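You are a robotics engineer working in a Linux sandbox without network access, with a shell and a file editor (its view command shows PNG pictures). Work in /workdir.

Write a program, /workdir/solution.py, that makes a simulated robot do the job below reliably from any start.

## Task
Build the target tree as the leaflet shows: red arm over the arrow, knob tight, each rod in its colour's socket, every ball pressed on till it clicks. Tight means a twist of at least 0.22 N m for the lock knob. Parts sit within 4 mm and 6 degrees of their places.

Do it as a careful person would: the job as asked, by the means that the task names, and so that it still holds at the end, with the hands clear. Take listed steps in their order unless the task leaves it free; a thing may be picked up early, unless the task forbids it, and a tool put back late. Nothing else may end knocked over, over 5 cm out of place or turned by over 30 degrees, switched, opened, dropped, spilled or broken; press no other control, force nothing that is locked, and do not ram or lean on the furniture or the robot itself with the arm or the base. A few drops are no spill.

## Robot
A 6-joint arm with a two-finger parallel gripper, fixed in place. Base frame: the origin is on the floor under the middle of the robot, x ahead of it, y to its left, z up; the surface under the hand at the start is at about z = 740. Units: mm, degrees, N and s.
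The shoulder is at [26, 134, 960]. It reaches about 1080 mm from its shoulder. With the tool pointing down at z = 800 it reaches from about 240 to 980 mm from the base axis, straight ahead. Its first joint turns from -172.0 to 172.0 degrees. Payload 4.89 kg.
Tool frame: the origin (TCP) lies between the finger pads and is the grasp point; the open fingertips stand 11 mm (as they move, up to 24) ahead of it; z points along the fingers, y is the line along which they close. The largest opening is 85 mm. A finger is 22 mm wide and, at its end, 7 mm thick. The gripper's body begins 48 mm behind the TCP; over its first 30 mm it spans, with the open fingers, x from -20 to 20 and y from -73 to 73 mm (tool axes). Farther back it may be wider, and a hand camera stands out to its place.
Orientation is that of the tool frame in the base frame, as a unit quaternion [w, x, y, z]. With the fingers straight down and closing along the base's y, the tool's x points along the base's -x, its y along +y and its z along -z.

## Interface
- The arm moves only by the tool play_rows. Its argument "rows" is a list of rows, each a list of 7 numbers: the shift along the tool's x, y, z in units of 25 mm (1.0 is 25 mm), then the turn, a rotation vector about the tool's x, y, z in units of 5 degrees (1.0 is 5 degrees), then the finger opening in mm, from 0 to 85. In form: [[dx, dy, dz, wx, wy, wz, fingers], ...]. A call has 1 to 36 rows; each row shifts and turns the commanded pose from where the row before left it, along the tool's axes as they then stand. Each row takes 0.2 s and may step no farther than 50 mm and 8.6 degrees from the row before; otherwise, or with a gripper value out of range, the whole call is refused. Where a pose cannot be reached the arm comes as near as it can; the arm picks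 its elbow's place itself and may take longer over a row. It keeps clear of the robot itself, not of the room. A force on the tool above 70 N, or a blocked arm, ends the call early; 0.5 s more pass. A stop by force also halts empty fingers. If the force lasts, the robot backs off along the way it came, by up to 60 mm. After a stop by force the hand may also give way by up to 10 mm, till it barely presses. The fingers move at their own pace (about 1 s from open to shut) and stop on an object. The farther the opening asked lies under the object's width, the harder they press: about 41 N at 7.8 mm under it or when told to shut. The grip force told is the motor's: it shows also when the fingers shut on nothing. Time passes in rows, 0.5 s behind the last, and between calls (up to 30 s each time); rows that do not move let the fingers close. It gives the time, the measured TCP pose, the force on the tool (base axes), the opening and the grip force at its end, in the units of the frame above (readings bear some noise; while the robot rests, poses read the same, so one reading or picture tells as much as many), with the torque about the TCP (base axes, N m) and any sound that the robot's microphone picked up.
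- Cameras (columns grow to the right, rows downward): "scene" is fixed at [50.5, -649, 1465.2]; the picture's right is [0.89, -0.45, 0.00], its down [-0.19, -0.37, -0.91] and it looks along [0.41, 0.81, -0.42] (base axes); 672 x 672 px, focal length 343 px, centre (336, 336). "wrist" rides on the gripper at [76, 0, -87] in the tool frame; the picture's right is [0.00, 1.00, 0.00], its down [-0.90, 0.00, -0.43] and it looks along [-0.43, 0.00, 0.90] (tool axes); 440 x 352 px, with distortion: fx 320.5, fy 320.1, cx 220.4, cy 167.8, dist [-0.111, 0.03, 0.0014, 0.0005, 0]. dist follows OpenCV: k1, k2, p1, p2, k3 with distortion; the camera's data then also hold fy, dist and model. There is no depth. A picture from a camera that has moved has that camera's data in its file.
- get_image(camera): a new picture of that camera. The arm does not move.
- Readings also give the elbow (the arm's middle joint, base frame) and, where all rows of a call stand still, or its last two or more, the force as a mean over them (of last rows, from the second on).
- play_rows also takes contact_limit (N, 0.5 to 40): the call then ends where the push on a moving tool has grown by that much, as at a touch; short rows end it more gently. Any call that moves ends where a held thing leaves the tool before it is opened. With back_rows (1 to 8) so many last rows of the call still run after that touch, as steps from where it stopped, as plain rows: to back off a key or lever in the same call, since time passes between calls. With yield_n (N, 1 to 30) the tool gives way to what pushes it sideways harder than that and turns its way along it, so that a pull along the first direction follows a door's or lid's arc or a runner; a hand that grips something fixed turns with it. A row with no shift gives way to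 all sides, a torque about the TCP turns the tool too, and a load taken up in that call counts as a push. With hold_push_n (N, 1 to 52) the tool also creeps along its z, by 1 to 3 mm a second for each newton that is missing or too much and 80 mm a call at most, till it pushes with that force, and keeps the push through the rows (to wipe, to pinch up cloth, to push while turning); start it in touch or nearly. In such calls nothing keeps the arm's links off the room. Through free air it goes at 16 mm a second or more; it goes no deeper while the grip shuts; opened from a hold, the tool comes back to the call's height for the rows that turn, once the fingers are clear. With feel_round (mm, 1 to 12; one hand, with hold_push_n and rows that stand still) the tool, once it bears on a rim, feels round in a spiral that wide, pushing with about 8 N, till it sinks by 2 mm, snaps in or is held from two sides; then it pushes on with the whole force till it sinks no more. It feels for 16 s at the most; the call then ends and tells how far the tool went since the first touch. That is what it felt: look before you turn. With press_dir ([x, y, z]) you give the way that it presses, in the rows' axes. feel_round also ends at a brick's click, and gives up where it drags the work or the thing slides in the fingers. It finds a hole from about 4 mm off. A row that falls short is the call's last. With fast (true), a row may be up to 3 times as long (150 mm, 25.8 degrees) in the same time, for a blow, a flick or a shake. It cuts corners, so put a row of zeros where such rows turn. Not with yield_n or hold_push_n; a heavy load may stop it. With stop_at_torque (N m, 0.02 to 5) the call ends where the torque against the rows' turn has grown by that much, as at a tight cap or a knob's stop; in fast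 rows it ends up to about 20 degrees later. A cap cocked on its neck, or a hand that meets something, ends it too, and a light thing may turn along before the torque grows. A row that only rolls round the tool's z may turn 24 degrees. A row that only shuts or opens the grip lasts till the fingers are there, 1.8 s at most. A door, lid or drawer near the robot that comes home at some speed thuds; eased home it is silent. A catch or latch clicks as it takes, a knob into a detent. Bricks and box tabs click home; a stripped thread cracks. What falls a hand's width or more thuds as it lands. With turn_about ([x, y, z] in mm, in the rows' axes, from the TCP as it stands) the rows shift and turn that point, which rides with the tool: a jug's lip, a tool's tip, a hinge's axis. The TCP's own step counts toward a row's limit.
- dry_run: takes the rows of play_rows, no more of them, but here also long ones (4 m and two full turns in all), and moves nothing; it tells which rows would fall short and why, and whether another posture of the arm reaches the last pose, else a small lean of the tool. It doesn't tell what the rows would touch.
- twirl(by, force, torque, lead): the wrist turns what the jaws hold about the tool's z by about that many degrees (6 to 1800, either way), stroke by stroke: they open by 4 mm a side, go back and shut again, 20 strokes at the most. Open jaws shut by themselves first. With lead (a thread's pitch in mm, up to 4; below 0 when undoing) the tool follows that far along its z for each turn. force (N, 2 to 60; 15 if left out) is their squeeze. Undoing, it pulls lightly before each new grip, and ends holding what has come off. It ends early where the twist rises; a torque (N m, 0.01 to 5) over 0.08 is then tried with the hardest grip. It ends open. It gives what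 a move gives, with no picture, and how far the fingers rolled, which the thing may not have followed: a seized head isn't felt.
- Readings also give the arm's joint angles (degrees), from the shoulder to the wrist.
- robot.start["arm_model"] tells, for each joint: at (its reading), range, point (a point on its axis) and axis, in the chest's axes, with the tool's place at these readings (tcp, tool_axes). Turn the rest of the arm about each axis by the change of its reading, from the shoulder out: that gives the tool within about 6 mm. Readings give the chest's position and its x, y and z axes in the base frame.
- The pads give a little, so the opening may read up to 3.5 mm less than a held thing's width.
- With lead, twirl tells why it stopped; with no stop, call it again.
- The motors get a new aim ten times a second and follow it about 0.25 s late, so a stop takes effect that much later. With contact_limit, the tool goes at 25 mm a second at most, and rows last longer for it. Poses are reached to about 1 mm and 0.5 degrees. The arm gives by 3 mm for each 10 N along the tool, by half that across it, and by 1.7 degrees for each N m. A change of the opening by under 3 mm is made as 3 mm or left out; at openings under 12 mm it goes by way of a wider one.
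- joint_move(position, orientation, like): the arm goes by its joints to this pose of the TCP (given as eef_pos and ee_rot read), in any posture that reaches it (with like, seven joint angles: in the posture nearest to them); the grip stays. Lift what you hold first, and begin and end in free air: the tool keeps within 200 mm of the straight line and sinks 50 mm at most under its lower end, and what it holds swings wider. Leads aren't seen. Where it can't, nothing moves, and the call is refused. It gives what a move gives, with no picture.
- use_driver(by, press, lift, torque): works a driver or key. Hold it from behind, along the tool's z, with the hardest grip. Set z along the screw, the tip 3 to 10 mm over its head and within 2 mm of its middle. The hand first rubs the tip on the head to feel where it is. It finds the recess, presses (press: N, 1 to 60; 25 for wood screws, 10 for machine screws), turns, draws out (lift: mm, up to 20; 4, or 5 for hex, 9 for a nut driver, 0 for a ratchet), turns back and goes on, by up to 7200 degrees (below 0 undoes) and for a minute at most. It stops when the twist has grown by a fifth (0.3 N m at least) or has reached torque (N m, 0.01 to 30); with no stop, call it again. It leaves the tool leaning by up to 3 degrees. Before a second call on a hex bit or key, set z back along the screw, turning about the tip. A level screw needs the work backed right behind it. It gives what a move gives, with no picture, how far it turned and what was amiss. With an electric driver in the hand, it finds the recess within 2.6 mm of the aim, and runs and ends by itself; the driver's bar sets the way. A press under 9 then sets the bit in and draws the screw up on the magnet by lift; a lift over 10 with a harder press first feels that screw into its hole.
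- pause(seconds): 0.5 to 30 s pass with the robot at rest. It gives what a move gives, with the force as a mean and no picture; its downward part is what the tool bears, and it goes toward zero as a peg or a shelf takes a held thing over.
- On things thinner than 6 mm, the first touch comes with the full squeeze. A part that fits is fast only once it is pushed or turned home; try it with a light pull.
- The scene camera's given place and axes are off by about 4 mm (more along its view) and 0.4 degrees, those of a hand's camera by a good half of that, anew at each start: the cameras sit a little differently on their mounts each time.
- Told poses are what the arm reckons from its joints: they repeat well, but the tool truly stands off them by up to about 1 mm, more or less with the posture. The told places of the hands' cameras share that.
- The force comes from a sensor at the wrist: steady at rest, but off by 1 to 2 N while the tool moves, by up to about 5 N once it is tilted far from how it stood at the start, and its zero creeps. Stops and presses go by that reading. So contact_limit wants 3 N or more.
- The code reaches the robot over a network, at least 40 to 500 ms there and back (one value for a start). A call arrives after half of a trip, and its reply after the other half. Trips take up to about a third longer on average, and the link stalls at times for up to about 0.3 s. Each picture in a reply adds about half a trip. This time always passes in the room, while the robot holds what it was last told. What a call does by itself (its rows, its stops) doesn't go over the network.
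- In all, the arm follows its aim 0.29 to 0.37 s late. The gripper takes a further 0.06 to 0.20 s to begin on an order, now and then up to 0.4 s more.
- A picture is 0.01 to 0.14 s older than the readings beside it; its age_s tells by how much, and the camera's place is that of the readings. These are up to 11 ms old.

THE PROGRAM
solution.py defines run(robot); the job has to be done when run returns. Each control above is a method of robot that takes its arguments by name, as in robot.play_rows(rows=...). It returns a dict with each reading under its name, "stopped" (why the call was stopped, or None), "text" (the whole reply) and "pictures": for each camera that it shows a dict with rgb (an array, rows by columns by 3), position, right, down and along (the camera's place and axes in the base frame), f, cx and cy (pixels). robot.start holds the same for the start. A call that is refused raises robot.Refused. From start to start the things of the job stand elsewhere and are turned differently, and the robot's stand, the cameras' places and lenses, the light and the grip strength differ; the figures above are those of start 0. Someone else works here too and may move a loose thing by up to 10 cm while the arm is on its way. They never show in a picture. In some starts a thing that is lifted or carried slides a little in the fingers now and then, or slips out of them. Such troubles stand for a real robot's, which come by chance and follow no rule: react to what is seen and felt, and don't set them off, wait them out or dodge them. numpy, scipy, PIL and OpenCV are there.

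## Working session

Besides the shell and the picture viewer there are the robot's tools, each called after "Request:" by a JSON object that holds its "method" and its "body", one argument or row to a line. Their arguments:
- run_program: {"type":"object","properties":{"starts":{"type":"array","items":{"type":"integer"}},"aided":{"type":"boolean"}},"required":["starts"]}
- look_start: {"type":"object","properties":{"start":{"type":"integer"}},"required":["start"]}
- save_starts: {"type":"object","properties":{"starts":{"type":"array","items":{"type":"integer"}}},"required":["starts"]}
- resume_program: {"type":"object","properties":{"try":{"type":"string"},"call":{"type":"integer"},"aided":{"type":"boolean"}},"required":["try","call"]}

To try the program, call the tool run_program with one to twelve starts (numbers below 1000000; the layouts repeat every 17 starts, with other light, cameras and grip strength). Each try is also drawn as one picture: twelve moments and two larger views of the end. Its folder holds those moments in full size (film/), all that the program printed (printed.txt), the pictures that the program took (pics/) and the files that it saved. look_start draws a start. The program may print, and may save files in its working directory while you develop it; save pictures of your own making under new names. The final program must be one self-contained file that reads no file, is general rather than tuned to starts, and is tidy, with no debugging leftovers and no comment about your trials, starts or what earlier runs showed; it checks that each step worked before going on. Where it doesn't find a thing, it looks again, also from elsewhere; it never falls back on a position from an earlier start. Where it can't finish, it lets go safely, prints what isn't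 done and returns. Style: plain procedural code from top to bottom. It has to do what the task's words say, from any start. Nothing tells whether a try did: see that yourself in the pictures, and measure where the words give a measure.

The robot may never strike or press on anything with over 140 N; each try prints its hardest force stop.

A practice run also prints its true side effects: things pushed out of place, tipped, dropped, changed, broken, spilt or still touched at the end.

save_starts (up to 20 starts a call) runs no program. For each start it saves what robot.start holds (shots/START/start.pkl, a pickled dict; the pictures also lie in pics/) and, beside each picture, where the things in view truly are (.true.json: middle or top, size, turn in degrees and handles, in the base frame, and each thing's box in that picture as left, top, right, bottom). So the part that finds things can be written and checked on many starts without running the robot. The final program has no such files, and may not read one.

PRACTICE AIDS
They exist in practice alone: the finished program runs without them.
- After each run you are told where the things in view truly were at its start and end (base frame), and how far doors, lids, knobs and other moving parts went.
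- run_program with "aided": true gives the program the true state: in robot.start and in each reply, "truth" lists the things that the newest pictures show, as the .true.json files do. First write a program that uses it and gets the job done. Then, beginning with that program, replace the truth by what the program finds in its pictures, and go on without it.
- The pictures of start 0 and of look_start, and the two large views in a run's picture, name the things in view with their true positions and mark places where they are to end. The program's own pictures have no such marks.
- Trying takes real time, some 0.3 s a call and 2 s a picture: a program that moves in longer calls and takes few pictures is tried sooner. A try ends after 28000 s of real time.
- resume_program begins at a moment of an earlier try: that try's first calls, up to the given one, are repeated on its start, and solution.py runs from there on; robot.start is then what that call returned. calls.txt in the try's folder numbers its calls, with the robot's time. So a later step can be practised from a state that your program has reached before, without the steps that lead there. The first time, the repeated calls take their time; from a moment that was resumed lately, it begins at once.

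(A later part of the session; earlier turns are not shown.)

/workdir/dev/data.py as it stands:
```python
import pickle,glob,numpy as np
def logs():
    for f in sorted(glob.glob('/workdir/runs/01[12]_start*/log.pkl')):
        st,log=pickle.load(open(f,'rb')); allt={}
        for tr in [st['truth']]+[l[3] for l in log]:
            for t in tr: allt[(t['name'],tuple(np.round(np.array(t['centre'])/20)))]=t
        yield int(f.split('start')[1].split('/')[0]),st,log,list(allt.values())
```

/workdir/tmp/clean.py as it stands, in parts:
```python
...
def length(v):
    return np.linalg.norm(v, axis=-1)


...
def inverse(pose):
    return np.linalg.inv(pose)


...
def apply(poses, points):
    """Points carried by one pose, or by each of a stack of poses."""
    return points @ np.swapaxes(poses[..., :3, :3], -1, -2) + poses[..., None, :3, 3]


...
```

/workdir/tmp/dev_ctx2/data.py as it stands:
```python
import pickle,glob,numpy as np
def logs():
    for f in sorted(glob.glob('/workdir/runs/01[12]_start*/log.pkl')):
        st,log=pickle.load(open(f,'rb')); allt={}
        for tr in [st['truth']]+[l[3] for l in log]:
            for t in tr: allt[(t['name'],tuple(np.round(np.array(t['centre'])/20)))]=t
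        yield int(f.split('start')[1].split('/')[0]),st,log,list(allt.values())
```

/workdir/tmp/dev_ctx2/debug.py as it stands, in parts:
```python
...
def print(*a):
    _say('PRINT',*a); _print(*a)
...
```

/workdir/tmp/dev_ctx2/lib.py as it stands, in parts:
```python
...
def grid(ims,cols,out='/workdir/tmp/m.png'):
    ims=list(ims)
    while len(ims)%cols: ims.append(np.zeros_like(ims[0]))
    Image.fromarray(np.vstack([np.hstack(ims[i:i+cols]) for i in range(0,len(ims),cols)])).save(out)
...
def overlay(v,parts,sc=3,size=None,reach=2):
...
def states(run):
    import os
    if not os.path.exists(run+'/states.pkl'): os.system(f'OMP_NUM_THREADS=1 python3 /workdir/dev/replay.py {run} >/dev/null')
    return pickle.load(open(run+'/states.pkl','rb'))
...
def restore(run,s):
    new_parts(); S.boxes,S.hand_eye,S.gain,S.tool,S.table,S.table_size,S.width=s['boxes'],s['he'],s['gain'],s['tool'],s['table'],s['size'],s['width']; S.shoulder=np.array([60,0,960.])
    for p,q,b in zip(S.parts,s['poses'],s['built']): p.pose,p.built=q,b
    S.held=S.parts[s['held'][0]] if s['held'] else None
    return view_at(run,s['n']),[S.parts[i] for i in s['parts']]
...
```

Request:
{"method": "run_program", "body": {
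  "starts": [18,19,20,21],
  "aided": true
}}

```text
start 18: the program ran to its end; ended at 694 s after 319 calls; force stops 0; side effects: none; picture: runs/014_start18/film.png
truly, at the start (base frame, mm): target tree foot middle [609.0, 506.0, 784.0], turned -100.0 degrees; five-arm hub middle [413.0, 726.0, 757.0], turned -32.0 degrees; red target rod middle [807.0, 372.0, 778.0], turned -41.0 degrees; blue target rod middle [908.0, 282.0, 800.0], turned -41.0 degrees; yellow target rod middle [773.0, 401.0, 785.0], turned -41.0 degrees; green target rod middle [841.0, 342.0, 808.0], turned -41.0 degrees; orange target rod middle [874.0, 312.0, 793.0], turned -41.0 degrees; lock knob middle [320.0, 542.0, 764.0], turned 108.0 degrees; target ball middle [814.0, 118.0, 756.0], turned 175.0 degrees; target ball middle [678.0, 183.0, 756.0], turned 61.0 degrees; target ball middle [558.0, 320.0, 756.0], turned 73.0 degrees; target ball middle [487.0, 349.0, 756.0], turned -101.0 degrees; target ball middle [588.0, 360.0, 756.0], turned -120.0 degrees; large target ball middle [673.0, 386.0, 761.0], turned -44.0 degrees; ball holder middle [728.0, 262.0, 745.0], turned -45.0 degrees
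truly, at the end (base frame, mm): target tree foot middle [609.0, 506.0, 784.0], turned -100.0 degrees; five-arm hub middle [604.0, 507.0, 802.0], turned -100.0 degrees; red target rod middle [553.0, 516.0, 827.0], turned -20.0 degrees; blue target rod middle [577.0, 447.0, 846.0], turned -17.0 degrees; yellow target rod middle [650.0, 464.0, 833.0], turned -34.0 degrees; green target rod middle [672.0, 538.0, 853.0], turned -23.0 degrees; orange target rod middle [599.0, 569.0, 840.0], turned -16.0 degrees; lock knob middle [609.0, 506.0, 841.0], turned 179.0 degrees; target ball middle [704.0, 554.0, 916.0], turned -159.0 degrees; target ball middle [562.0, 419.0, 903.0], turned 86.0 degrees; target ball middle [667.0, 446.0, 877.0], turned 65.0 degrees; target ball middle [532.0, 519.0, 864.0], turned -83.0 degrees; target ball middle [595.0, 597.0, 890.0], turned -104.0 degrees; large target ball middle [609.0, 506.0, 878.0], turned -33.0 degrees; target tree leaflet middle [808.0, 610.0, 873.0], turned -47.0 degrees; rod holder middle [840.0, 342.0, 752.0], turned -41.0 degrees
the red rod did not go home
built 13 of 13; sim 694 s, real 801 s, calls 319

start 19: the program ran to its end; ended at 1024 s after 435 calls; force stops 0; side effects: tt ball0 is still touched; picture: runs/014_start19/film.png
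truly, at the start (base frame, mm): target tree foot middle [525.0, 377.0, 784.0], turned 179.0 degrees; five-arm hub middle [327.0, 440.0, 757.0], turned -26.0 degrees; red target rod middle [743.0, 220.0, 778.0], turned -38.0 degrees; blue target rod middle [850.0, 137.0, 800.0], turned -38.0 degrees; yellow target rod middle [708.0, 248.0, 785.0], turned -38.0 degrees; green target rod middle [779.0, 192.0, 808.0], turned -38.0 degrees; orange target rod middle [815.0, 165.0, 793.0], turned -38.0 degrees; lock knob middle [490.0, 200.0, 764.0], turned -113.0 degrees; target ball middle [797.0, 20.0, 756.0], turned -136.0 degrees; target ball middle [460.0, 148.0, 756.0], turned -33.0 degrees; target ball middle [733.0, 35.0, 756.0], turned 121.0 degrees; target ball middle [681.0, 332.0, 756.0], turned 80.0 degrees; target ball middle [979.0, 190.0, 756.0], turned -137.0 degrees; large target ball middle [896.0, 51.0, 761.0], turned -179.0 degrees; target tree leaflet middle [765.0, 559.0, 873.0], turned -49.0 degrees; ball holder middle [658.0, 120.0, 745.0], turned -45.0 degrees
truly, at the end (base frame, mm): target tree foot middle [526.0, 377.0, 784.0], turned 179.0 degrees; five-arm hub middle [526.0, 381.0, 802.0], turned -180.0 degrees; red target rod middle [526.0, 433.0, 827.0], turned -6.0 degrees; blue target rod middle [462.0, 398.0, 846.0], turned 35.0 degrees; yellow target rod middle [491.0, 328.0, 833.0], turned -36.0 degrees; green target rod middle [568.0, 319.0, 853.0], turned -31.0 degrees; orange target rod middle [587.0, 397.0, 840.0], turned -8.0 degrees; lock knob middle [526.0, 377.0, 841.0], turned -6.0 degrees; target ball middle [418.0, 419.0, 968.0], turned -86.0 degrees; target ball middle [527.0, 454.0, 864.0], turned 6.0 degrees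; target ball middle [613.0, 405.0, 890.0], turned 135.0 degrees; target ball middle [476.0, 308.0, 877.0], turned 113.0 degrees; target ball middle [979.0, 190.0, 756.0], turned -137.0 degrees; large target ball middle [526.0, 377.0, 878.0], turned -139.0 degrees; target tree leaflet middle [765.0, 559.0, 873.0], turned -49.0 degrees
the hub is not where it was seen
the ball for the blue rod stood on the rim
the ball for the blue rod touched something on its way to its seat
the ball for the blue rod stood on the rim
the ball for the blue rod stood on the rim
the ball for the blue rod stood on the rim
the ball for the blue rod did not find its seat
the ball for the blue rod stood on the rim
the ball for the blue rod stood on the rim
the ball for the blue rod stood on the rim
the ball for the blue rod did not find its seat
the ball for the blue rod stood on the rim
the ball for the blue rod stood on the rim
the ball for the blue rod stood on the rim
the ball for the blue rod did not find its seat
Traceback (most recent call last):
  File "solution.py", line 1186, in run
    try: _run(_Robot(robot))
         ~~~~^^^^^^^^^^^^^^^
  File "solution.py", line 1122, in run
    build(part)
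    ~~~~~^^^^^^
  File "solution.py", line 1116, in build
    raise Trouble(f"the {part.name} could not be mounted")
<run_path>.Trouble: the ball for the blue rod could not be mounted

built 11 of 13; sim 1024 s, real 1272 s, calls 435

start 20: the program ran to its end; ended at 580 s after 225 calls; force stops 0; side effects: none; picture: runs/014_start20/film.png
truly, at the start (base frame, mm): target tree foot middle [522.0, 447.0, 784.0], turned 77.0 degrees; five-arm hub middle [383.0, 674.0, 757.0], turned -56.0 degrees; red target rod middle [861.0, 309.0, 778.0], turned -40.0 degrees; blue target rod middle [965.0, 222.0, 800.0], turned -40.0 degrees; yellow target rod middle [826.0, 337.0, 785.0], turned -40.0 degrees; green target rod middle [896.0, 280.0, 808.0], turned -40.0 degrees; orange target rod middle [930.0, 251.0, 793.0], turned -40.0 degrees; lock knob middle [710.0, 539.0, 764.0], turned -131.0 degrees; target ball middle [632.0, 284.0, 756.0], turned -90.0 degrees; target ball middle [916.0, 92.0, 756.0], turned -5.0 degrees; target ball middle [670.0, 166.0, 756.0], turned 148.0 degrees; target ball middle [714.0, 437.0, 756.0], turned -113.0 degrees; large target ball middle [749.0, 99.0, 761.0], turned 132.0 degrees
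truly, at the end (base frame, mm): target tree foot middle [467.0, 487.0, 784.0], turned 80.0 degrees; five-arm hub middle [472.0, 486.0, 802.0], turned 79.0 degrees; red target rod middle [861.0, 309.0, 778.0], turned -40.0 degrees; blue target rod middle [500.0, 546.0, 846.0], turned -1.0 degrees; yellow target rod middle [826.0, 337.0, 785.0], turned -40.0 degrees; green target rod middle [402.0, 458.0, 853.0], turned -8.0 degrees; orange target rod middle [651.0, 261.0, 751.0], turned -89.0 degrees; lock knob middle [467.0, 487.0, 841.0], turned -42.0 degrees; target ball middle [996.0, 454.0, 756.0], turned 32.0 degrees; target ball middle [632.0, 284.0, 756.0], turned -90.0 degrees; target ball middle [916.0, 92.0, 756.0], turned -5.0 degrees; target ball middle [670.0, 166.0, 756.0], turned 148.0 degrees; target ball middle [714.0, 437.0, 756.0], turned -113.0 degrees; large target ball middle [467.0, 487.0, 878.0], turned 170.0 degrees
the foot is not where it was seen
the orange rod did not go home
the orange rod slipped out of the fingers
the orange rod cannot be gripped where it is
the orange rod cannot be gripped where it is
Traceback (most recent call last):
  File "solution.py", line 1186, in run
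    try: _run(_Robot(robot))
         ~~~~^^^^^^^^^^^^^^^
  File "solution.py", line 1122, in run
    build(part)
    ~~~~~^^^^^^
  File "solution.py", line 1116, in build
    raise Trouble(f"the {part.name} could not be mounted")
<run_path>.Trouble: the orange rod could not be mounted

built 5 of 13; sim 580 s, real 640 s, calls 225

start 21: the program ran to its end; ended at 616 s after 219 calls; force stops 0; side effects: none; picture: runs/014_start21/film.png
truly, at the start (base frame, mm): target tree foot middle [507.0, 320.0, 784.0], turned 52.0 degrees; five-arm hub middle [350.0, 431.0, 757.0], turned 117.0 degrees; red target rod middle [767.0, 249.0, 778.0], turned -41.0 degrees; blue target rod middle [868.0, 160.0, 800.0], turned -41.0 degrees; yellow target rod middle [733.0, 278.0, 785.0], turned -41.0 degrees; green target rod middle [800.0, 219.0, 808.0], turned -41.0 degrees; orange target rod middle [834.0, 190.0, 793.0], turned -41.0 degrees; lock knob middle [531.0, 525.0, 764.0], turned 46.0 degrees; target ball middle [575.0, 445.0, 756.0], turned -113.0 degrees; target ball middle [645.0, 464.0, 756.0], turned -101.0 degrees; target ball middle [589.0, 241.0, 756.0], turned 63.0 degrees; target ball middle [1015.0, 225.0, 756.0], turned -128.0 degrees; large target ball middle [642.0, 314.0, 761.0], turned 47.0 degrees
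truly, at the end (base frame, mm): target tree foot middle [507.0, 320.0, 784.0], turned 52.0 degrees; five-arm hub middle [510.0, 317.0, 802.0], turned 52.0 degrees; red target rod middle [767.0, 249.0, 778.0], turned -41.0 degrees; blue target rod middle [563.0, 358.0, 846.0], turned -16.0 degrees; yellow target rod middle [733.0, 278.0, 785.0], turned -41.0 degrees; green target rod middle [436.0, 323.0, 853.0], turned -18.0 degrees; orange target rod middle [485.0, 260.0, 840.0], turned -41.0 degrees; lock knob middle [507.0, 320.0, 841.0], turned 114.0 degrees; target ball middle [925.0, 246.0, 756.0], turned -81.0 degrees; target ball middle [575.0, 445.0, 756.0], turned -113.0 degrees; target ball middle [589.0, 241.0, 756.0], turned 63.0 degrees; target ball middle [1015.0, 225.0, 756.0], turned -128.0 degrees; large target ball middle [507.0, 320.0, 878.0], turned 49.0 degrees; ball holder middle [693.0, 156.0, 745.0], turned -45.0 degrees; rod holder middle [800.0, 219.0, 752.0], turned -41.0 degrees
the hub did not go home
the hub did not go home
the large ball stood on the rim
n.py", line 1175, in g
    r=f(*a,**k)
  File "solution.py", line 935, in plan_grasp
    costs = cost + spin_costs(part.pose, hold, UP, part.widths[-1] + 16, solids_but())
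                   ~~~~~~~~~~^^^^^^^^^^^^^^^^^^^^^^^^^^^^^^^^^^^^^^^^^^^^^^^^^^^^^^^^^
  File "solution.py", line 906, in spin_costs
    tools = pose @ SPINS @ hold
            ~~~~~^~~~~~~
ValueError: matmul: Input operand 0 does not have enough dimensions (has 0, gufunc core with signature (n?,k),(k,m?)->(n?,m?) requires 1)

built 6 of 13; sim 616 s, real 746 s, calls 219
```

```bash
cd /workdir; grep -n -A34 'MOUNT red rod' runs/014_start18/debug.txt | cut -c1-230; echo; grep -n -B3 -A40 'MOUNT hub' runs/014_start21/debug.txt | head -90| cut -c1-230
```

```text
248:MOUNT red rod
249-  #179 travel 17  t 463.4 [520.6, 519.4, 892.2] F [-1.8, -0.4, 0.0] o 14.0 seat[-1.6 -0.1 56.7] 
250-    fit #180 follow_held red rod 0.55/99 [-0.3  0.3 -0.2  0.1 -0.2 -0. ] err[ 0.4 -0.3  0.7] tilt 28.0/29
251-    fit #180 follow_held red rod 0.54/99 [-0.4  0.2 -0.1  0.1 -0.1 -0. ] err[ 0.6 -0.3  0.6] tilt 28.0/29
252-    fit #180 follow_tree hub 0.73/555 [-0.2 -0.2  0.4 -0.   0.  -0.3] err[ 0.4 -0.4 -0.1] tilt 0.0/0 yaw 0.5
253-  #181 straight 2 {'contact_limit': 8} t 465.7 [533.6, 517.5, 864.5] F [-1.5, 0.0, 0.3] o 14.0 seat[ 0.   0.3 26. ] 
254-    fit #182 follow_held red rod 0.47/102 [-0.3  0.4 -0.2  0.2  0.4 -0. ] err[ 0.3 -0.2 -0.1] tilt 27.7/29
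255-    fit #182 follow_held red rod 0.40/101 [-0.9  0.3  0.1  0.1  1.5 -0. ] err[ 0.8  0.  -0.1] tilt 26.9/29
256-    fit #182 follow_tree hub 0.73/464 [ 0.1 -0.2  0.4 -0.   0.  -0. ] err[ 0.3 -0.2 -0.1] tilt 0.0/0 yaw 0.4
257-  #183 straight 15 {'contact_limit': 4} t 468.1 [537.6, 517.8, 856.9] F [0.4, 1.8, 0.3] o 14.0 seat[ 0.2 -0.2 17.4] stopped in row 7: CONTACT
258-  #184 press 6 {'hold_push_n': 6} t 470.1 [540.0, 517.4, 852.0] F [-1.2, 1.3, 0.8] o 14.0 seat[ 0.4 -0.3 11.9] mean force: [-1.02, 1.87, 0.95]
259-  #185 press 6 {'hold_push_n': 8} t 472.1 [543.4, 516.9, 846.2] F [-1.5, 1.5, 1.2] o 14.0 seat[ 0.1 -0.4  5.2] mean force: [-0.98, 2.13, 1.4]
260-PRINT the red rod did not go home
261-  #186 straight 7 {'contact_limit': 15} t 474.8 [533.1, 518.0, 892.9] F [-1.2, 0.0, -0.5] o 14.0 seat[-12.7   0.4  51.3] 
262-SURVEY 
263-  #187 travel 13  t 478.3 [167.4, 687.5, 1078.2] F [0.3, -0.4, -0.5] o 14.0  
264-  #189 travel 7  t 480.6 [328.1, 526.3, 1080.5] F [-0.4, 0.1, -0.2] o 14.0  
265-  #191 travel 7  t 483.1 [488.1, 365.9, 1081.1] F [-0.3, 0.4, -0.1] o 14.0  
266-  #193 travel 7  t 485.4 [649.7, 208.2, 1079.8] F [-0.2, 0.1, -0.1] o 14.0  
267-  #195 travel 7  t 487.9 [811.7, 49.5, 1079.1] F [-0.5, 0.2, 0.2] o 14.0  
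268-  #197 travel 4  t 489.6 [853.4, 149.5, 1080.5] F [-0.2, -0.2, -0.3] o 14.0  
269-  #199 travel 6  t 491.9 [762.1, 321.8, 1080.0] F [0.4, -0.3, 0.2] o 14.0  
270-  #201 travel 7  t 494.2 [601.2, 480.8, 1079.3] F [0.4, -0.1, -0.1] o 14.0  
271-  #203 travel 7  t 496.7 [440.7, 640.6, 1078.6] F [0.5, -0.2, 0.0] o 14.0  
272-  #205 travel 7  t 499.1 [274.8, 780.9, 1079.1] F [0.1, -0.1, 0.1] o 14.0  
273-FIND_ALL 
274-    find_all 13.9s [('foot', [609.0, 505.0, 740.0]), ('hub', [609.0, 505.0, 785.0]), ('lock knob', [609.0, 505.0, 817.0]), ('arge ball', [609.0, 505.0, 857.0]), ('green rod', [644.0, 523.0, 797.0]), ('blue rod', [590.0, 470.0,
275:MOUNT red rod
276-  #207 travel 12  t 516.4 [521.0, 519.1, 889.6] F [-1.7, 0.0, 0.6] o 14.0 seat[-0.4 -0.5 54.6] 
277-    fit #208 follow_held red rod 0.45/101 [-0.3  0.4 -0.2 -0.1 -0.2  0. ] err[ 0.8  0.6 -0. ] tilt 28.0/28
278-    fit #208 follow_held red rod 0.45/101 [-0.3  0.5 -0.2 -0.1 -0.2  0. ] err[0.8 0.6 0.1] tilt 28.0/28
279-    fit #208 follow_tree hub 0.72/537 [ 0.6 -0.9  0.4 -0.   0.  -0.1] err[ 0.1 -0.3 -0. ] tilt 0.0/0 yaw 0.5
280-  #209 straight 2 {'contact_limit': 8} t 518.6 [532.7, 518.2, 864.4] F [-1.5, 0.0, 0.3] o 14.0 seat[ 0.6 -0.2 26.1] 
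281-    fit #210 follow_held red rod 0.41/99 [-0.4  0.3 -0.3  0.   0.2 -0. ] err[ 0.6  0.3 -0. ] tilt 28.1/29
282-    fit #210 follow_held red rod 0.42/101 [-0.1  0.5 -1.4  0.3  1.1 -0. ] err[-0.3  0.4  0.8] tilt 27.7/29
283-    fit #210 follow_tree hub 0.75/473 [-0.2 -0.2  0.4 -0.   0.  -0.1] err[ 0.4 -0.2 -0.1] tilt 0.0/0 yaw 0.4
284-  #211 straight 16 {'contact_limit': 4} t 522.8 [545.4, 516.4, 841.5] F [-2.0, 0.7, 0.9] o 14.0 seat[0.1 0.  0.2] stopped in row 16: CONTACT
285-  #212 press 6 {'hold_push_n': 8} t 524.8 [545.3, 516.5, 841.4] F [-4.8, -0.1, 6.6] o 14.0 seat[ 0.1 -0.1  0.1] mean force: [-4.32, 0.03, 5.46]
286-  #213 press 6 {'hold_push_n': 1.5} t 526.8 [545.4, 516.5, 841.5] F [-1.7, 0.0, 0.6] o 14.0 seat[0.  0.  0.2] mean force: [-2.08, 0.12, 1.67]
287-  #214 set_fingers 1  t 528.0 [545.1, 515.9, 841.3] F [-1.6, -0.1, 0.4] o 25.5  mean force: [-1.67, -0.08, 0.47]
288-  #215 straight 6  t 529.9 [517.8, 520.6, 894.8] F [-1.3, -0.1, -0.1] o 25.5  
289-    fit #216 follow_tree hub 0.68/760 [-0.1  0.1  0.5 -0.   0.  -0. ] err[ 0.4 -0.3  0.1] tilt 0.0/0 yaw 0.4
290-    fit #216 mount red rod 0.76/68 [-0.  -0.   0.   0.4 -0.3 -0. ] err[ 0.3 -0.5  0. ] tilt 28.7/29
291-PICK ball for the red rod
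292-PLAN_GRASP ball for the red rod
293-    plan_grasp 0.1s ('lean 0', array([ 0. , -0. , 32.3]), 'roll 5')
294-  #217 travel 6  t 532.4 [487.3, 346.9, 856.9] F [0.1, 0.2, 0.1] o 40.9  
295-    fit #218 pick ball for the red rod 1.00/49 [-0.2  1.5  0.  -0.  -0.  -0. ] err[ 0.2 -0.4 -0. ] tilt 0.0/0
296-  #219 straight 1  t 533.5 [487.5, 348.4, 848.8] F [-0.1, 0.2, 0.6] o 40.9  
297-  #220 straight 4 {'contact_limit': 8} t 537.4 [486.9, 349.1, 772.2] F [-0.2, 0.2, 0.5] o 40.9  
298-    fit #221 pick ball for the red rod 1.00/111 [ 0.3  0.2  0.   0.  -0.  -0. ] err[ 0.4 -0.2  0. ] tilt 0.0/0
299-  #222 straight 1 {'contact_limit': 8} t 538.5 [487.8, 348.5, 772.2] F [-0.2, 0.1, 0.5] o 40.9  
300-  #223 set_fingers 1  t 540.1 [487.8, 348.5, 772.2] F [-0.2, -0.3, 0.2] o 24.1  mean force: [-0.11, -0.09, 0.38]
301-    fit #224 follow_held ball for the red rod 0.69/54 [-0.1  0.3 -0.1 -0.   0.1  0. ] err[ 0.5 -0.2  0.1] tilt 0.1/0
302-    fit #224 follow_held ball for the red rod 0.69/54 [ 0.   0.3 -0.2 -0.   0.1  0. ] err[ 0.4 -0.2  0.2] tilt 0.1/0
303-  #225 straight 4  t 541.9 [487.7, 348.5, 812.7] F [-0.1, 0.0, -0.2] o 24.1  
304-MOUNT ball for the red rod
305-  #226 travel 7  t 544.1 [506.4, 524.5, 915.7] F [-1.2, -0.6, -0.1] o 24.1 seat[-0.2 -0.2 42.6] 
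306-    fit #227 follow_held ball for the red rod 0.40/55 [ 0.1  0.3  0.  -0.   0.   0. ] err[0.6 0.1 0.2] tilt 28.5/29
307-    fit #227 follow_held ball for the red rod 0.40/55 [ 0.5  0.3 -0.7 -0.   0.   0. ] err[-0.1 -0.1  0.7] tilt 28.5/29
308-    fit #227 follow_tree hub 0.64/776 [ 0.2  0.3  0.2 -0.   0.   0.1] err[ 0.2 -0.6 -0.3] tilt 0.0/0 yaw 0.4
309-    fit #227 line_up red rod 0.71/68 [-0.  -0.   0.   0.3 -0.2  0. ] err[ 0.1 -0.7 -0.3] tilt 28.5/29

35-    fit #37 follow_held hub 0.74/263 [ 0.1  0.4 -0.2 -0.1  0.1 -0.1] err[-0.6 -0.3 -0.3] tilt 0.1/0 yaw -0.0
36-    fit #37 follow_held hub 0.74/263 [ 0.1  0.4 -0.2 -0.1  0.1 -0.1] err[-0.6 -0.3 -0.3] tilt 0.1/0 yaw -0.1
37-  #38 straight 4  t 84.9 [345.6, 428.7, 816.8] F [-0.1, 0.2, -1.8] o 31.6  
38:MOUNT hub
39-  #39 travel 13  t 88.6 [507.4, 320.2, 899.3] F [0.0, -0.1, -1.9] o 31.6 seat[ 0.1  0.6 77.3] 
40-    fit #40 follow_held hub 0.69/264 [ 0.2  0.3 -0.2  0.   0.1 -0.1] err[-0.4 -0.1 -0.2] tilt 0.2/0 yaw 0.5
41-    fit #40 follow_held hub 0.70/264 [ 0.2  0.3 -0.3  0.   0.1 -0.1] err[-0.5 -0.1 -0.1] tilt 0.2/0 yaw 0.5
42-    fit #40 follow_tree foot 0.71/102 [ 2.8  2.8 -0.   0.   0.   0. ] err[ 3.7  0.7 -0.5] tilt 0.0/0 yaw 0.2
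43-  #41 straight 2 {'contact_limit': 8} t 91.3 [510.9, 320.1, 869.6] F [-0.1, 0.2, -1.6] o 31.6 seat[ 0.5 -0.1 47.7] 
44-    fit #42 follow_held hub 0.70/263 [ 0.2  0.4 -0.3 -0.   0.  -0.1] err[ 0.2 -0.1  0.2] tilt 0.3/0 yaw -0.0
45-    fit #42 follow_held hub 0.69/263 [ 0.2  0.4 -0.4 -0.1  0.1 -0.1] err[ 0.1 -0.1  0.3] tilt 0.3/0 yaw -0.0
46-    fit #42 follow_tree foot 0.64/86 [ 0.2  0.1 -0.   0.  -0.  -0. ] err[ 3.8  0.7 -0.5] tilt 0.0/0 yaw 0.2
47-  #43 straight 26 {'contact_limit': 4} t 95.0 [510.5, 320.2, 851.1] F [0.4, 0.0, -1.3] o 30.8 seat[-0.2 -0.2 29.2] stopped in row 12: CONTACT
48-  #44 press 6 {'hold_push_n': 8} t 97.2 [510.5, 320.2, 849.9] F [-2.3, -0.8, 6.6] o 30.8 seat[-0.2 -0.3 28. ] mean force: [-1.55, -0.75, 5.38]
49-PRINT the hub did not go home
50-  #45 straight 7 {'contact_limit': 15} t 100.0 [510.4, 320.3, 896.6] F [-0.2, -0.1, -2.1] o 30.8 seat[-0.3 -0.2 74.7] 
51-SURVEY 
52-  #46 travel 14  t 103.8 [152.7, 587.9, 1081.7] F [0.5, 0.0, -2.1] o 30.8  
53-  #48 travel 7  t 106.7 [311.3, 430.9, 1079.8] F [-0.3, 0.3, -1.7] o 30.8  
54-  #50 travel 7  t 109.4 [471.3, 273.7, 1080.3] F [-0.6, 0.2, -2.0] o 30.8  
55-  #52 travel 7  t 112.2 [629.2, 115.1, 1080.2] F [-0.2, 0.3, -1.8] o 30.8  
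56-  #54 travel 7  t 115.0 [788.6, -41.8, 1079.3] F [-0.2, 0.3, -2.3] o 30.8  
57-  #56 travel 5  t 117.6 [862.4, 68.3, 1079.9] F [0.6, -0.6, -2.2] o 30.8  
58-  #58 travel 7  t 120.3 [743.5, 229.6, 1079.7] F [0.2, 0.2, -1.6] o 30.8  
59-  #60 travel 7  t 123.2 [582.4, 386.8, 1080.8] F [0.2, -0.1, -1.9] o 30.8  
60-  #62 travel 7  t 126.0 [423.5, 544.0, 1080.4] F [0.2, 0.2, -1.4] o 30.8  
61-  #64 travel 7  t 128.8 [264.3, 702.7, 1079.7] F [0.4, -0.4, -1.6] o 30.8  
62-FIND_ALL 
63-    find_all 31.6s [('foot', [507.0, 320.0, 740.0]), ('hub', [264.0, 703.0, 1043.0]), ('lock knob', [531.0, 525.0, 740.0]), ('arge ball', [643.0, 314.0, 740.0]), ('green rod', None), ('blue rod', [869.0, 160.0, 744.0]), ('range
64-  #66 travel 14  t 162.9 [507.3, 319.8, 911.7] F [-0.2, 0.4, -1.9] o 30.8  
65-  #68 travel 12  t 166.8 [506.9, 319.8, 888.9] F [0.1, -0.6, -1.8] o 30.8 seat[-0.5  0.2 67. ] 
66-  #70 travel 12  t 170.6 [506.8, 319.2, 909.9] F [-0.1, 0.3, -2.3] o 30.8  
67-    fit #71 measure_foot foot 0.66/339 [-0.4  0.5 -0.  -0.   0.   0. ] err[-0.3  0.2 -0.5] tilt 0.0/0 yaw -6.7
68:MOUNT hub
69-  #72 travel 10  t 174.5 [507.4, 320.3, 899.7] F [0.2, -0.4, -0.9] o 30.8 seat[-0.   0.7 77.8] 
70-    fit #73 follow_held hub 0.70/241 [-0.7  0.2 -0.3  0.2  5.5 -4.2] err[-0.1  0.1  0. ] tilt 5.6/6 yaw -0.6
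71-    fit #73 follow_held hub 0.72/246 [-0.6  0.2 -0.3  0.1  6.1 -4.3] err[-0.4  0.1  0. ] tilt 6.2/6 yaw -0.6
72-    fit #73 follow_tree foot 0.61/103 [ 3.   2.8 -0.   0.   0.   0. ] err[ 3.8  0.5 -0.5] tilt 0.0/0 yaw -0.5
73-  #74 straight 2 {'contact_limit': 8} t 177.2 [508.3, 319.6, 869.2] F [-0.1, 0.2, -1.1] o 30.8 seat[-0.  -0.5 47.5] 
74-    fit #75 follow_held hub 0.75/245 [-0.8  0.2 -0.6  0.3  5.5 -4. ] err[-0.3  0.6  0.3] tilt 0.4/0 yaw -0.6
75-    fit #75 follow_held hub 0.72/251 [-0.5  0.4 -0.7  0.1  6.2 -4.2] err[-0.6  0.7  0.3] tilt 0.4/0 yaw -0.3
76-    fit #75 follow_tree foot 0.50/86 [ 0.5  0.4 -0.   0.   0.   0. ] err[ 4.5  0.5 -0.5] tilt 0.0/0 yaw -0.5
77-  #76 straight 1 {'contact_limit': 8} t 178.8 [509.6, 319.8, 869.9] F [-0.3, 0.6, -1.5] o 30.8 seat[ 0.2 -0.2 48.4] 
78-    fit #77 follow_held hub 0.71/241 [-0.5  0.2 -0.4  0.1  5.6 -4.1] err[-0.4  0.6 -0.3] tilt 0.3/1 yaw -0.5
79-    fit #77 follow_held hub 0.73/247 [-0.3  0.2 -0.4  0.   6.2 -4.2] err[-0.7  0.6 -0.4] tilt 0.9/1 yaw -0.4
80-    fit #77 follow_tree foot 0.55/89 [-0.2 -0.1 -0.   0.   0.   0. ] err[ 4.3  0.6 -0.5] tilt 0.0/0 yaw -0.5
81-  #78 straight 27 {'contact_limit': 4} t 182.5 [509.3, 319.8, 851.0] F [0.2, 0.1, -1.2] o 30.8 seat[-0.  -0.5 29.3] stopped in row 12: CONTACT
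82-  #79 press 6 {'hold_push_n': 8} t 184.7 [509.5, 319.9, 850.8] F [-1.9, -1.0, 7.5] o 30.8 seat[ 0.  -0.2 29.1] mean force: [-1.46, -0.82, 6.0]
83-PRINT the hub did not go home
84-  #80 straight 7 {'contact_limit': 15} t 187.5 [507.9, 319.4, 897.0] F [0.0, 0.2, -1.6] o 30.8 seat[-0.9 -1.7 75.3] 
85-SURVEY 
86-  #81 travel 13  t 191.1 [179.1, 616.0, 1081.3] F [0.3, -0.1, -1.7] o 30.8  
87-  #83 travel 9  t 194.3 [391.8, 405.9, 1080.4] F [-0.3, 0.3, -1.5] o 30.8  
88-  #85 travel 9  t 197.6 [605.0, 196.8, 1078.7] F [-0.7, 0.4, -1.5] o 30.8  
89-  #87 travel 9  t 200.7 [817.2, -14.4, 1081.1] F [0.1, 0.4, -2.3] o 30.8  
90-  #89 travel 4  t 203.0 [870.1, 50.7, 1079.4] F [-0.4, -0.9, -1.1] o 30.8  
91-  #91 travel 9  t 206.2 [670.0, 260.6, 1080.7] F [-0.2, -0.2, -1.9] o 30.8  
92-  #93 travel 9  t 209.4 [454.4, 470.8, 1078.8] F [0.4, 0.1, -1.5] o 30.8  
93-  #95 travel 9  t 212.6 [243.0, 680.3, 1079.3] F [0.2, -0.3, -1.5] o 30.8  
94-FIND_ALL 
95-    find_all 32.0s [('foot', [506.0, 320.0, 740.0]), ('hub', [241.0, 680.0, 1043.0]), ('lock knob', [530.0, 525.0, 740.0]), ('arge ball', [642.0, 314.0, 740.0]), ('green rod', [799.0, 219.0, 744.0]), ('blue rod', [867.0, 160.0,
96-  #97 travel 18  t 247.4 [505.5, 319.9, 908.3] F [-0.2, 0.2, -1.7] o 30.8  
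97-  #99 travel 11  t 251.0 [506.9, 320.4, 890.4] F [-0.1, -0.1, -1.4] o 30.8 seat[-0.4 -1.2 68.7] 
98-  #101 travel 12  t 254.8 [506.0, 320.3, 910.2] F [-0.4, 0.7, -2.2] o 30.8  
99-    fit #102 measure_foot foot 0.73/342 [ 0.2  0.3 -0.   0.  -0.  -0. ] err[-0.4  0.2 -0.5] tilt 0.0/0 yaw -7.5
100:MOUNT hub
101-  #103 travel 10  t 258.7 [504.6, 319.9, 898.3] F [0.3, 0.3, -1.6] o 30.8 seat[-0.5  0.  76.6] 
102-    fit #104 follow_held hub 0.73/241 [-0.5 -0.1 -0.5  0.1  5.7 -4.1] err[-0.3 -0.4  0.2] tilt 0.4/1 yaw -0.4
103-    fit #104 follow_held hub 0.75/243 [-0.3 -0.1 -0.6  0.   6.5 -4.2] err[-0.7 -0.4  0.2] tilt 1.1/1 yaw -0.3
104-    fit #104 follow_tree foot 0.76/111 [ 0.1 -0.1 -0.   0.   0.   0. ] err[-0.3  0.1 -0.5] tilt 0.0/0 yaw -0.2
105-  #105 straight 2 {'contact_limit': 8} t 261.3 [505.2, 319.4, 869.8] F [0.3, 0.6, -1.6] o 30.8 seat[ 0.6  0.1 48.2] 
106-    fit #106 follow_held hub 0.71/245 [-0.3  0.1 -0.2  0.1  5.8 -4.3] err[0.2 0.3 0.4] tilt 0.2/1 yaw 0.1
107-    fit #106 follow_held hub 0.73/245 [-0.1  0.1 -0.3  0.1  6.4 -4.3] err[-0.1  0.3  0.4] tilt 0.5/1 yaw 0.1
108-    fit #106 follow_tree foot 0.70/87 [-0.3  0.1 -0.  -0.  -0.   0. ] err[-0.5  0.3 -0.5] tilt 0.0/0 yaw -0.2
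109-  #107 straight 26 {'contact_limit': 4} t 267.8 [505.2, 319.8, 822.1] F [0.5, -0.1, -1.6] o 30.8 seat[0.4 0.1 0.3] stopped in row 26: CONTACT
110-  #108 press 6 {'hold_push_n': 8} t 269.9 [505.2, 319.9, 822.0] F [-1.9, -0.8, 6.9] o 30.8 seat[0.5 0.3 0.2] mean force: [-1.69, -0.67, 5.82]
111-  #109 press 6 {'hold_push_n': 1.5} t 272.0 [505.2, 319.8, 822.0] F [-0.3, 0.2, 0.5] o 30.8 seat[0.4 0.1 0.2] mean force: [0.03, 0.14, 0.98]
112-  #110 set_fingers 1  t 273.3 [505.2, 319.9, 822.0] F [0.4, 0.5, 0.2] o 43.6  mean force: [0.4, 0.45, 0.47]
113-  #111 straight 5  t 275.3 [505.3, 320.0, 882.1] F [-0.5, -0.1, 0.4] o 43.6  
114-    fit #112 follow_tree hub 0.85/424 [ 0.3  0.  -0.  -0.   0.   0.1] err[ 0.   0.6 -0.5] tilt 0.0/0 yaw -0.2
115-    fit #112 mount hub 0.88/354 [ 0.  0. -0. -0.  0. -0.] err[ 0.   0.6 -0.5] tilt 0.0/0 yaw -0.2
116-PICK lock knob
117-PLAN_GRASP lock knob
118-    plan_grasp 0.1s ('lean 0', array([ 0. , -0. , 34.3]), 'roll -1')
119-  #113 travel 7  t 278.3 [529.8, 525.2, 858.6] F [0.2, 0.1, -0.2] o 43.6  
120-    fit #114 pick lock knob 0.79/116 [ 1. -0.  0. -0. -0. -0.] err[0.3 0.2 0. ] tilt 0.0/0
121-  #115 straight 1  t 279.9 [532.1, 524.6, 851.2] F [-0.4, -0.4, 0.4] o 43.6  
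122-  #116 straight 4 {'contact_limit': 8} t 283.9 [531.8, 525.9, 774.6] F [0.4, 0.0, 0.7] o 43.6  
123-    fit #117 pick lock knob 0.70/227 [ 0.1  0.1  0.  -0.   0.  -0. ] err[0.3 0.3 0. ] tilt 0.0/0
124-  #118 straight 1 {'contact_limit': 8} t 285.4 [530.4, 525.2, 774.3] F [0.1, 0.0, 0.3] o 43.6  
```

```bash
cd /workdir; cat > tmp/a.py <<'E'
exec(open('/workdir/dev/lib.py').read())
run='/workdir/runs/014_start21'; st=states(run); ims=[]
for s in st:
    if s['who']=='follow_tree' and s['n'] in (40,104):
        v,parts=restore(run,s); ims.append(overlay(v,parts,sc=2))
grid(ims,2)
E
OMP_NUM_THREADS=1 python3 tmp/a.py
```

```text
(no output)
```

View /workdir/tmp/m.png

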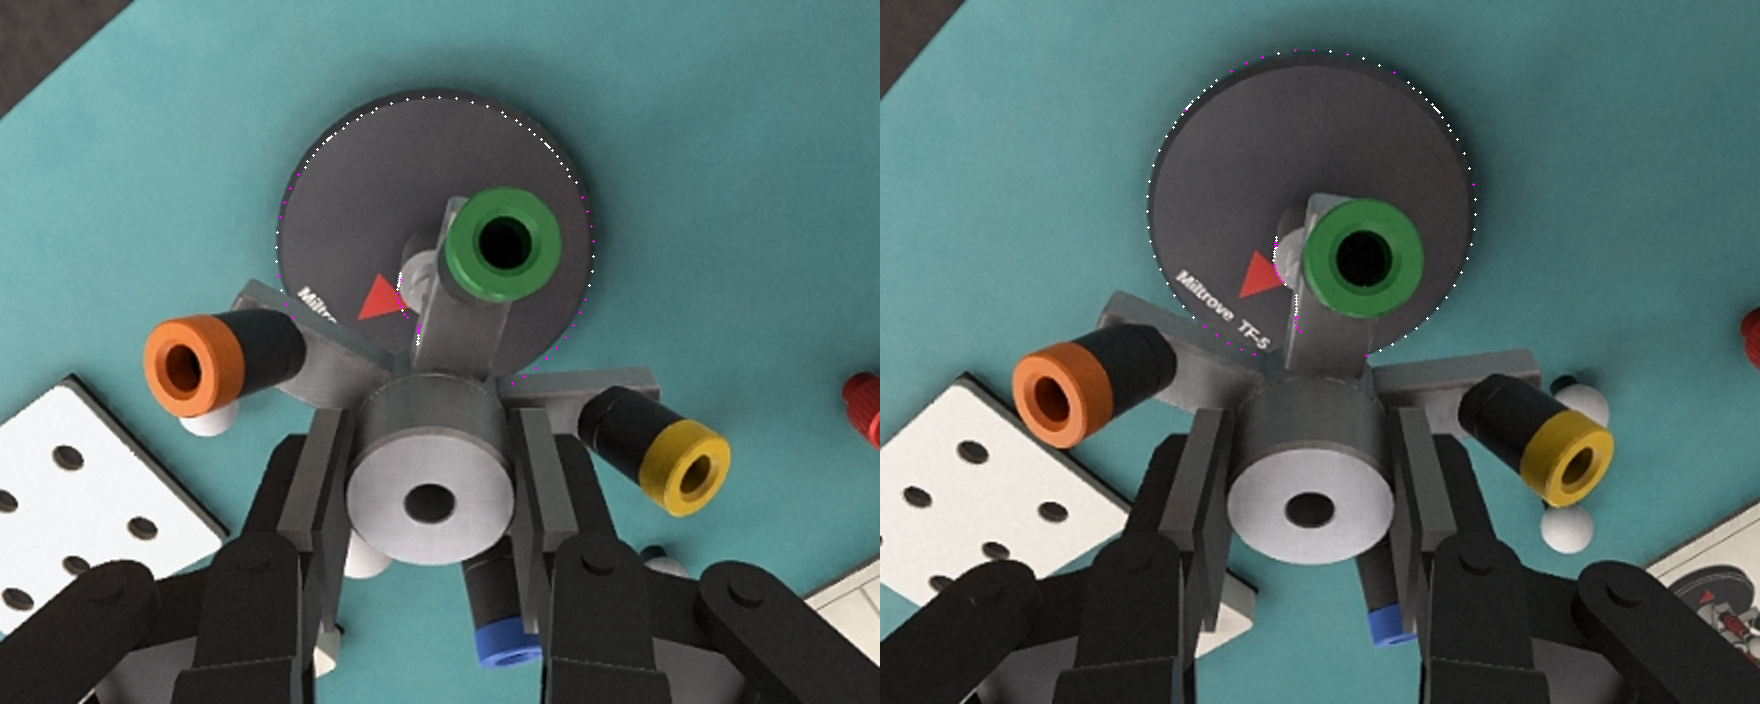

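```bash
cd /workdir; grep -A44 'PICK ball for the blue' runs/014_start19/debug.txt | head -48| cut -c1-200; echo;  grep -A34 'PICK orange rod' runs/014_start20/debug.txt | head -36| cut -c1-260; grep -B12 'PRINT the orange rod slipped' runs/014_start20/debug.txt | cut -c1-420
```

```text
PICK ball for the blue rod
PLAN_GRASP ball for the blue rod
    plan_grasp 0.1s ('lean 0', array([-0. , -0. , 32.3]), 'roll 1')
  #284 travel 12  t 690.3 [796.6, 18.6, 857.9] F [-0.3, 0.5, -0.4] o 40.9  
    fit #285 pick ball for the blue rod 1.00/49 [-0.2  1.3  0.  -0.  -0.  -0. ] err[-0.4 -0.2  0. ] tilt 0.0/0
  #286 straight 1  t 691.6 [797.5, 19.7, 849.0] F [0.7, 1.0, -0.2] o 40.9  
  #287 straight 4 {'contact_limit': 8} t 695.6 [796.7, 19.9, 772.2] F [-0.2, 0.4, 0.2] o 40.9  
    fit #288 pick ball for the blue rod 0.90/111 [ 0.3  0.4  0.   0.  -0.  -0. ] err[-0.1  0.2  0. ] tilt 0.0/0
  #289 straight 1 {'contact_limit': 8} t 696.9 [796.8, 20.1, 772.4] F [0.8, 0.9, -0.2] o 40.9  
  #290 set_fingers 1  t 698.6 [796.9, 19.9, 772.6] F [0.6, 0.6, 0.3] o 23.9  mean force: [0.63, 0.7, -0.08]
    fit #291 follow_held ball for the blue rod 0.66/53 [ 0.   0.3 -0.1  0.   0.2 -0. ] err[-0.1  0.1  0.1] tilt 0.2/0
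    fit #291 follow_held ball for the blue rod 0.66/53 [ 0.2  0.3 -0.3 -0.   0.3 -0. ] err[-0.2  0.1  0.3] tilt 0.3/0
  #292 straight 4  t 700.6 [796.5, 20.7, 812.3] F [0.1, 0.6, 0.4] o 23.9  
MOUNT ball for the blue rod
  #293 travel 19  t 705.4 [403.1, 414.4, 954.6] F [0.6, 0.9, -0.7] o 24.5 seat[ 0.4  0.6 42.9] 
    fit #294 follow_held ball for the blue rod 0.33/55 [ 1.9 -0.   1.2  0.   0.7 -0. ] err[-5.9 -1.6  5.6] tilt 28.9/28
    fit #294 follow_held ball for the blue rod 0.47/57 [ 4.6 -0.1 -3.2  0.   1.3 -0. ] err[-9.8 -2.9  8.8] tilt 28.6/28
    fit #294 follow_tree hub 0.72/919 [ 0.   0.5  0.7 -0.   0.  -0.2] err[-0.7 -1.8  0.2] tilt 0.0/0 yaw 0.2
    fit #294 line_up blue rod 0.78/96 [-0.  -0.   0.   0.1 -0.1  0. ] err[-0.5 -1.2  0.8] tilt 29.0/29
  #295 straight 2 {'contact_limit': 8} t 707.8 [417.1, 413.6, 932.5] F [-1.8, 2.4, 2.7] o 24.5 seat[-0.2 -0.9 15.2] 
    fit #296 follow_held ball for the blue rod 0.36/55 [ 2.  -0.   1.3  0.   0.8 -0. ] err[-5.8 -1.4  5.5] tilt 29.1/28
    fit #296 follow_held ball for the blue rod 0.47/57 [ 4.  -0.1 -1.7  0.   1.   0. ] err[-8.6 -2.4  7.6] tilt 29.0/28
    fit #296 follow_tree hub 0.70/843 [-0.1 -0.3  0.6 -0.   0.  -0. ] err[-0.4 -1.9  0.1] tilt 0.0/0 yaw 0.2
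    fit #296 line_up blue rod 0.74/87 [-0.  -0.   0.   0.2 -0.1 -0. ] err[-0.1 -1.2  0.8] tilt 28.9/29
  #297 straight 10 {'contact_limit': 4} t 709.5 [417.7, 413.2, 932.8] F [-0.7, 2.5, 0.8] o 24.5 seat[-0.5 -0.1 15.2] stopped in row 3: CONTACT
  #298 press 6 {'hold_push_n': 6} t 711.6 [417.2, 413.5, 932.4] F [-2.4, 3.1, 4.6] o 24.5 seat[ 0.2 -0.4 15.2] mean force: [-2.25, 3.03, 4.16]
PRINT the ball for the blue rod stood on the rim
  #299 straight 4  t 713.3 [411.4, 415.6, 942.9] F [-0.2, 1.7, -0.7] o 24.5 seat[ 0.5 -0.4 27.3] 
  #300 travel 2  t 714.6 [404.9, 417.2, 957.1] F [-0.2, 1.7, -0.9] o 24.5 seat[-0.3  0.4 43. ] 
    fit #301 follow_held ball for the blue rod 0.28/57 [ 1.9  0.2  1.2 -0.   0.8 -0. ] err[-6.3 -1.7  6. ] tilt 28.8/28
    fit #301 follow_held ball for the blue rod 0.45/58 [ 4.6  0.3 -3.1 -0.   1.2 -0. ] err[-10.1  -2.8   9.1] tilt 28.6/28
    fit #301 follow_tree hub 0.75/951 [ 0.2  0.3  0.5 -0.   0.   0.1] err[-0.7 -1.7  0. ] tilt 0.0/0 yaw 0.3
    fit #301 line_up blue rod 0.88/96 [-0.  -0.   0.   0.1  0.  -0. ] err[-0.4 -1.   0.6] tilt 28.9/29
  #302 straight 2 {'contact_limit': 8} t 717.3 [419.0, 414.4, 933.5] F [0.0, 2.5, 0.3] o 24.5 seat[-0.2  0.7 19.7] stopped in row 2: CONTACT
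PRINT the ball for the blue rod touched something on its way to its seat
  #303 straight 7 {'contact_limit': 15} t 720.1 [409.2, 418.3, 980.8] F [0.1, 1.6, -0.8] o 24.5 seat[-13.9   0.4  66.2] 
SURVEY 
  #304 travel 10  t 723.1 [111.4, 552.0, 1078.2] F [-0.1, 1.0, -0.1] o 24.5  
  #306 travel 7  t 725.7 [271.5, 388.0, 1080.2] F [0.2, 1.2, -0.3] o 23.9  
  #308 travel 7  t 728.3 [430.1, 226.5, 1080.3] F [0.3, 0.9, -0.4] o 23.9  
  #310 travel 7  t 730.9 [589.5, 64.9, 1078.9] F [0.0, 1.3, -0.4] o 23.9  
  #312 travel 7  t 733.5 [748.9, -97.2, 1080.3] F [-0.3, 1.3, 0.1] o 23.9  
  #314 travel 5  t 735.8 [862.3, 15.9, 1080.1] F [-0.1, 0.3, -0.4] o 23.9  
  #316 travel 7  t 738.4 [704.0, 176.8, 1079.8] F [0.5, 0.9, -0.2] o 23.9  
  #318 travel 7  t 741.0 [543.6, 338.2, 1079.9] F [0.3, 0.3, -0.1] o 23.9  

PICK orange rod
PLAN_GRASP orange rod
    plan_grasp 0.1s ('lean 10', array([-2. ,  0.7, 58.8]), 'roll -2')
  #163 travel 20  t 472.1 [928.8, 250.9, 890.2] F [0.8, 0.5, 0.6] o 30.4  
    fit #164 pick orange rod 0.89/124 [-0.4 -0.3  0.   0.  -0.   0. ] err[ 0.4  0.7 -0. ] tilt 0.0/0
  #165 straight 1  t 473.2 [928.5, 250.9, 880.3] F [0.9, 0.2, 0.0] o 30.4  
  #166 straight 4 {'contact_limit': 8} t 477.1 [928.3, 251.2, 802.8] F [1.1, -0.2, 0.6] o 30.4  
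    fit #167 pick orange rod 0.77/241 [ 0.1 -0.   0.   0.  -0.  -0. ] err[ 0.6  0.7 -0. ] tilt 0.0/0
  #168 straight 1 {'contact_limit': 8} t 478.2 [928.4, 251.3, 802.0] F [0.9, 0.5, 0.3] o 30.4  
  #169 set_fingers 1  t 479.7 [928.4, 251.3, 802.1] F [1.1, 0.3, 0.3] o 14.0  mean force: [0.92, 0.27, 0.29]
    fit #170 follow_held orange rod 0.65/95 [ 0.  -0.5 -0.1 -0.5 -0.3  0.9] err[0.6 0.1 0.1] tilt 0.7/1
    fit #170 follow_held orange rod 0.69/90 [ 1.  -0.5 -1.3 -0.5 -1.2  1. ] err[-0.6 -0.1  1.1] tilt 1.4/1
  #171 straight 4  t 481.5 [928.2, 251.4, 842.0] F [0.5, 0.3, -0.6] o 14.0  
MOUNT orange rod
  #172 travel 16  t 485.5 [472.9, 394.0, 895.7] F [2.1, -0.6, 0.1] o 14.0 seat[ 1.1 -1.7 54.9] 
    fit #173 follow_held orange rod 0.64/115 [-0.1 -0.8 -0.  -0.5 -0.3  1. ] err[ 0.8  0.4 -0.3] tilt 28.2/28
    fit #173 follow_held orange rod 0.63/114 [ 0.2 -0.8 -0.4 -0.5 -0.7  1. ] err[ 0.5  0.1 -0.1] tilt 28.4/28
    fit #173 follow_tree hub 0.77/537 [ 0.9 -0.5  0.1  0.  -0.   0.3] err[-0.6  0.5 -0.3] tilt 0.0/0 yaw -0.6
  #174 straight 2 {'contact_limit': 8} t 487.6 [474.5, 407.9, 871.4] F [2.1, 0.1, 0.5] o 14.0 seat[ 0.3  1.  26.5] 
    fit #175 follow_held orange rod 0.60/121 [-0.1 -0.5 -0.1 -0.5  0.   1. ] err[ 0.3  0.5 -0.5] tilt 27.8/28
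    fit #175 follow_held orange rod 0.59/121 [ 0.6 -0.5 -1.2 -0.6 -0.8  1.1] err[-0.5 -0.3  0.2] tilt 28.1/28
    fit #175 follow_tree hub 0.74/470 [-0.1  0.   0.2  0.  -0.   0.1] err[-0.7  0.5 -0.3] tilt 0.0/0 yaw -0.5
  #176 straight 16 {'contact_limit': 4} t 490.0 [473.7, 411.7, 863.7] F [1.8, 1.0, 1.1] o 14.0 seat[ 0.3  0.3 18. ] stopped in row 7: CONTACT
  #177 press 6 {'hold_push_n': 6} t 491.9 [473.2, 414.1, 858.6] F [1.4, 1.1, 1.9] o 14.0 seat[ 0.5  0.1 12.3] mean force: [1.19, 0.97, 1.63]
  #178 press 6 {'hold_push_n': 8} t 493.8 [473.2, 417.6, 852.0] F [1.1, 2.1, 1.1] o 14.0 seat[0.5 0.6 4.9] mean force: [0.94, 1.55, 2.07]
PRINT the orange rod did not go home
  #179 straight 7 {'contact_limit': 15} t 496.5 [471.5, 407.3, 899.4] F [2.2, 0.3, 0.1] o 14.0 seat[-12.7  -2.3  51.5] 
SURVEY 
  #180 travel 13  t 499.9 [227.1, 635.3, 1079.6] F [0.3, 0.3, -0.3] o 14.0  
  #182 travel 7  t 503.1 [383.4, 479.5, 1080.3] F [0.4, 0.7, -0.5] o 14.0  
  #184 travel 7  t 505.5 [542.9, 322.7, 1080.4] F [0.0, 0.8, -0.1] o 14.0  
  #186 travel 7  t 507.3 [659.3, 210.9, 1080.2] F [0.4, 0.4, -0.1] o 0.0  heard: thud | stopped in row 5: the held thing left the tool; the commanded pose is now the measured one
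PRINT the orange rod slipped out of the fingers
  #187 straight 7 {'contact_limit': 15} t 509.9 [658.8, 211.5, 1129.7] F [0.5, 0.5, -0.2] o 0.0  
SURVEY 
--
    fit #175 follow_held orange rod 0.59/121 [ 0.6 -0.5 -1.2 -0.6 -0.8  1.1] err[-0.5 -0.3  0.2] tilt 28.1/28
    fit #175 follow_tree hub 0.74/470 [-0.1  0.   0.2  0.  -0.   0.1] err[-0.7  0.5 -0.3] tilt 0.0/0 yaw -0.5
  #176 straight 16 {'contact_limit': 4} t 490.0 [473.7, 411.7, 863.7] F [1.8, 1.0, 1.1] o 14.0 seat[ 0.3  0.3 18. ] stopped in row 7: CONTACT
  #177 press 6 {'hold_push_n': 6} t 491.9 [473.2, 414.1, 858.6] F [1.4, 1.1, 1.9] o 14.0 seat[ 0.5  0.1 12.3] mean force: [1.19, 0.97, 1.63]
  #178 press 6 {'hold_push_n': 8} t 493.8 [473.2, 417.6, 852.0] F [1.1, 2.1, 1.1] o 14.0 seat[0.5 0.6 4.9] mean force: [0.94, 1.55, 2.07]
PRINT the orange rod did not go home
  #179 straight 7 {'contact_limit': 15} t 496.5 [471.5, 407.3, 899.4] F [2.2, 0.3, 0.1] o 14.0 seat[-12.7  -2.3  51.5] 
SURVEY 
  #180 travel 13  t 499.9 [227.1, 635.3, 1079.6] F [0.3, 0.3, -0.3] o 14.0  
  #182 travel 7  t 503.1 [383.4, 479.5, 1080.3] F [0.4, 0.7, -0.5] o 14.0  
  #184 travel 7  t 505.5 [542.9, 322.7, 1080.4] F [0.0, 0.8, -0.1] o 14.0  
  #186 travel 7  t 507.3 [659.3, 210.9, 1080.2] F [0.4, 0.4, -0.1] o 0.0  heard: thud | stopped in row 5: the held thing left the tool; the commanded pose is now the measured one
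PRINT the orange rod slipped out of the fingers
```

```bash
cd /workdir; cat > tmp/a.py <<'E'
exec(open('/workdir/dev/lib.py').read())
run='/workdir/runs/014_start19'; st=states(run); ims=[]
for s in st:
    if s['who']=='follow_held' and s['n'] in (291,294):
        v,parts=restore(run,s); ims.append(overlay(v,parts,sc=4,size=500))
        t=min([t for t in v.truth if 'target ball' in t['name']],key=lambda t:length(np.array(t['centre'])-v.tool[:3,3]))
        print(s['n'],apply(inverse(v.tool),np.array([t['centre']])),t['tilt'])
grid(ims[::2]+ims[3:],3)
E
OMP_NUM_THREADS=1 python3 tmp/a.py
```

```text
291 [[-0.11  0.19 16.6 ]] 0
291 [[-0.11  0.19 16.6 ]] 0
294 [[-1.85  0.22 25.2 ]] 28
294 [[-1.85  0.22 25.2 ]] 28
```

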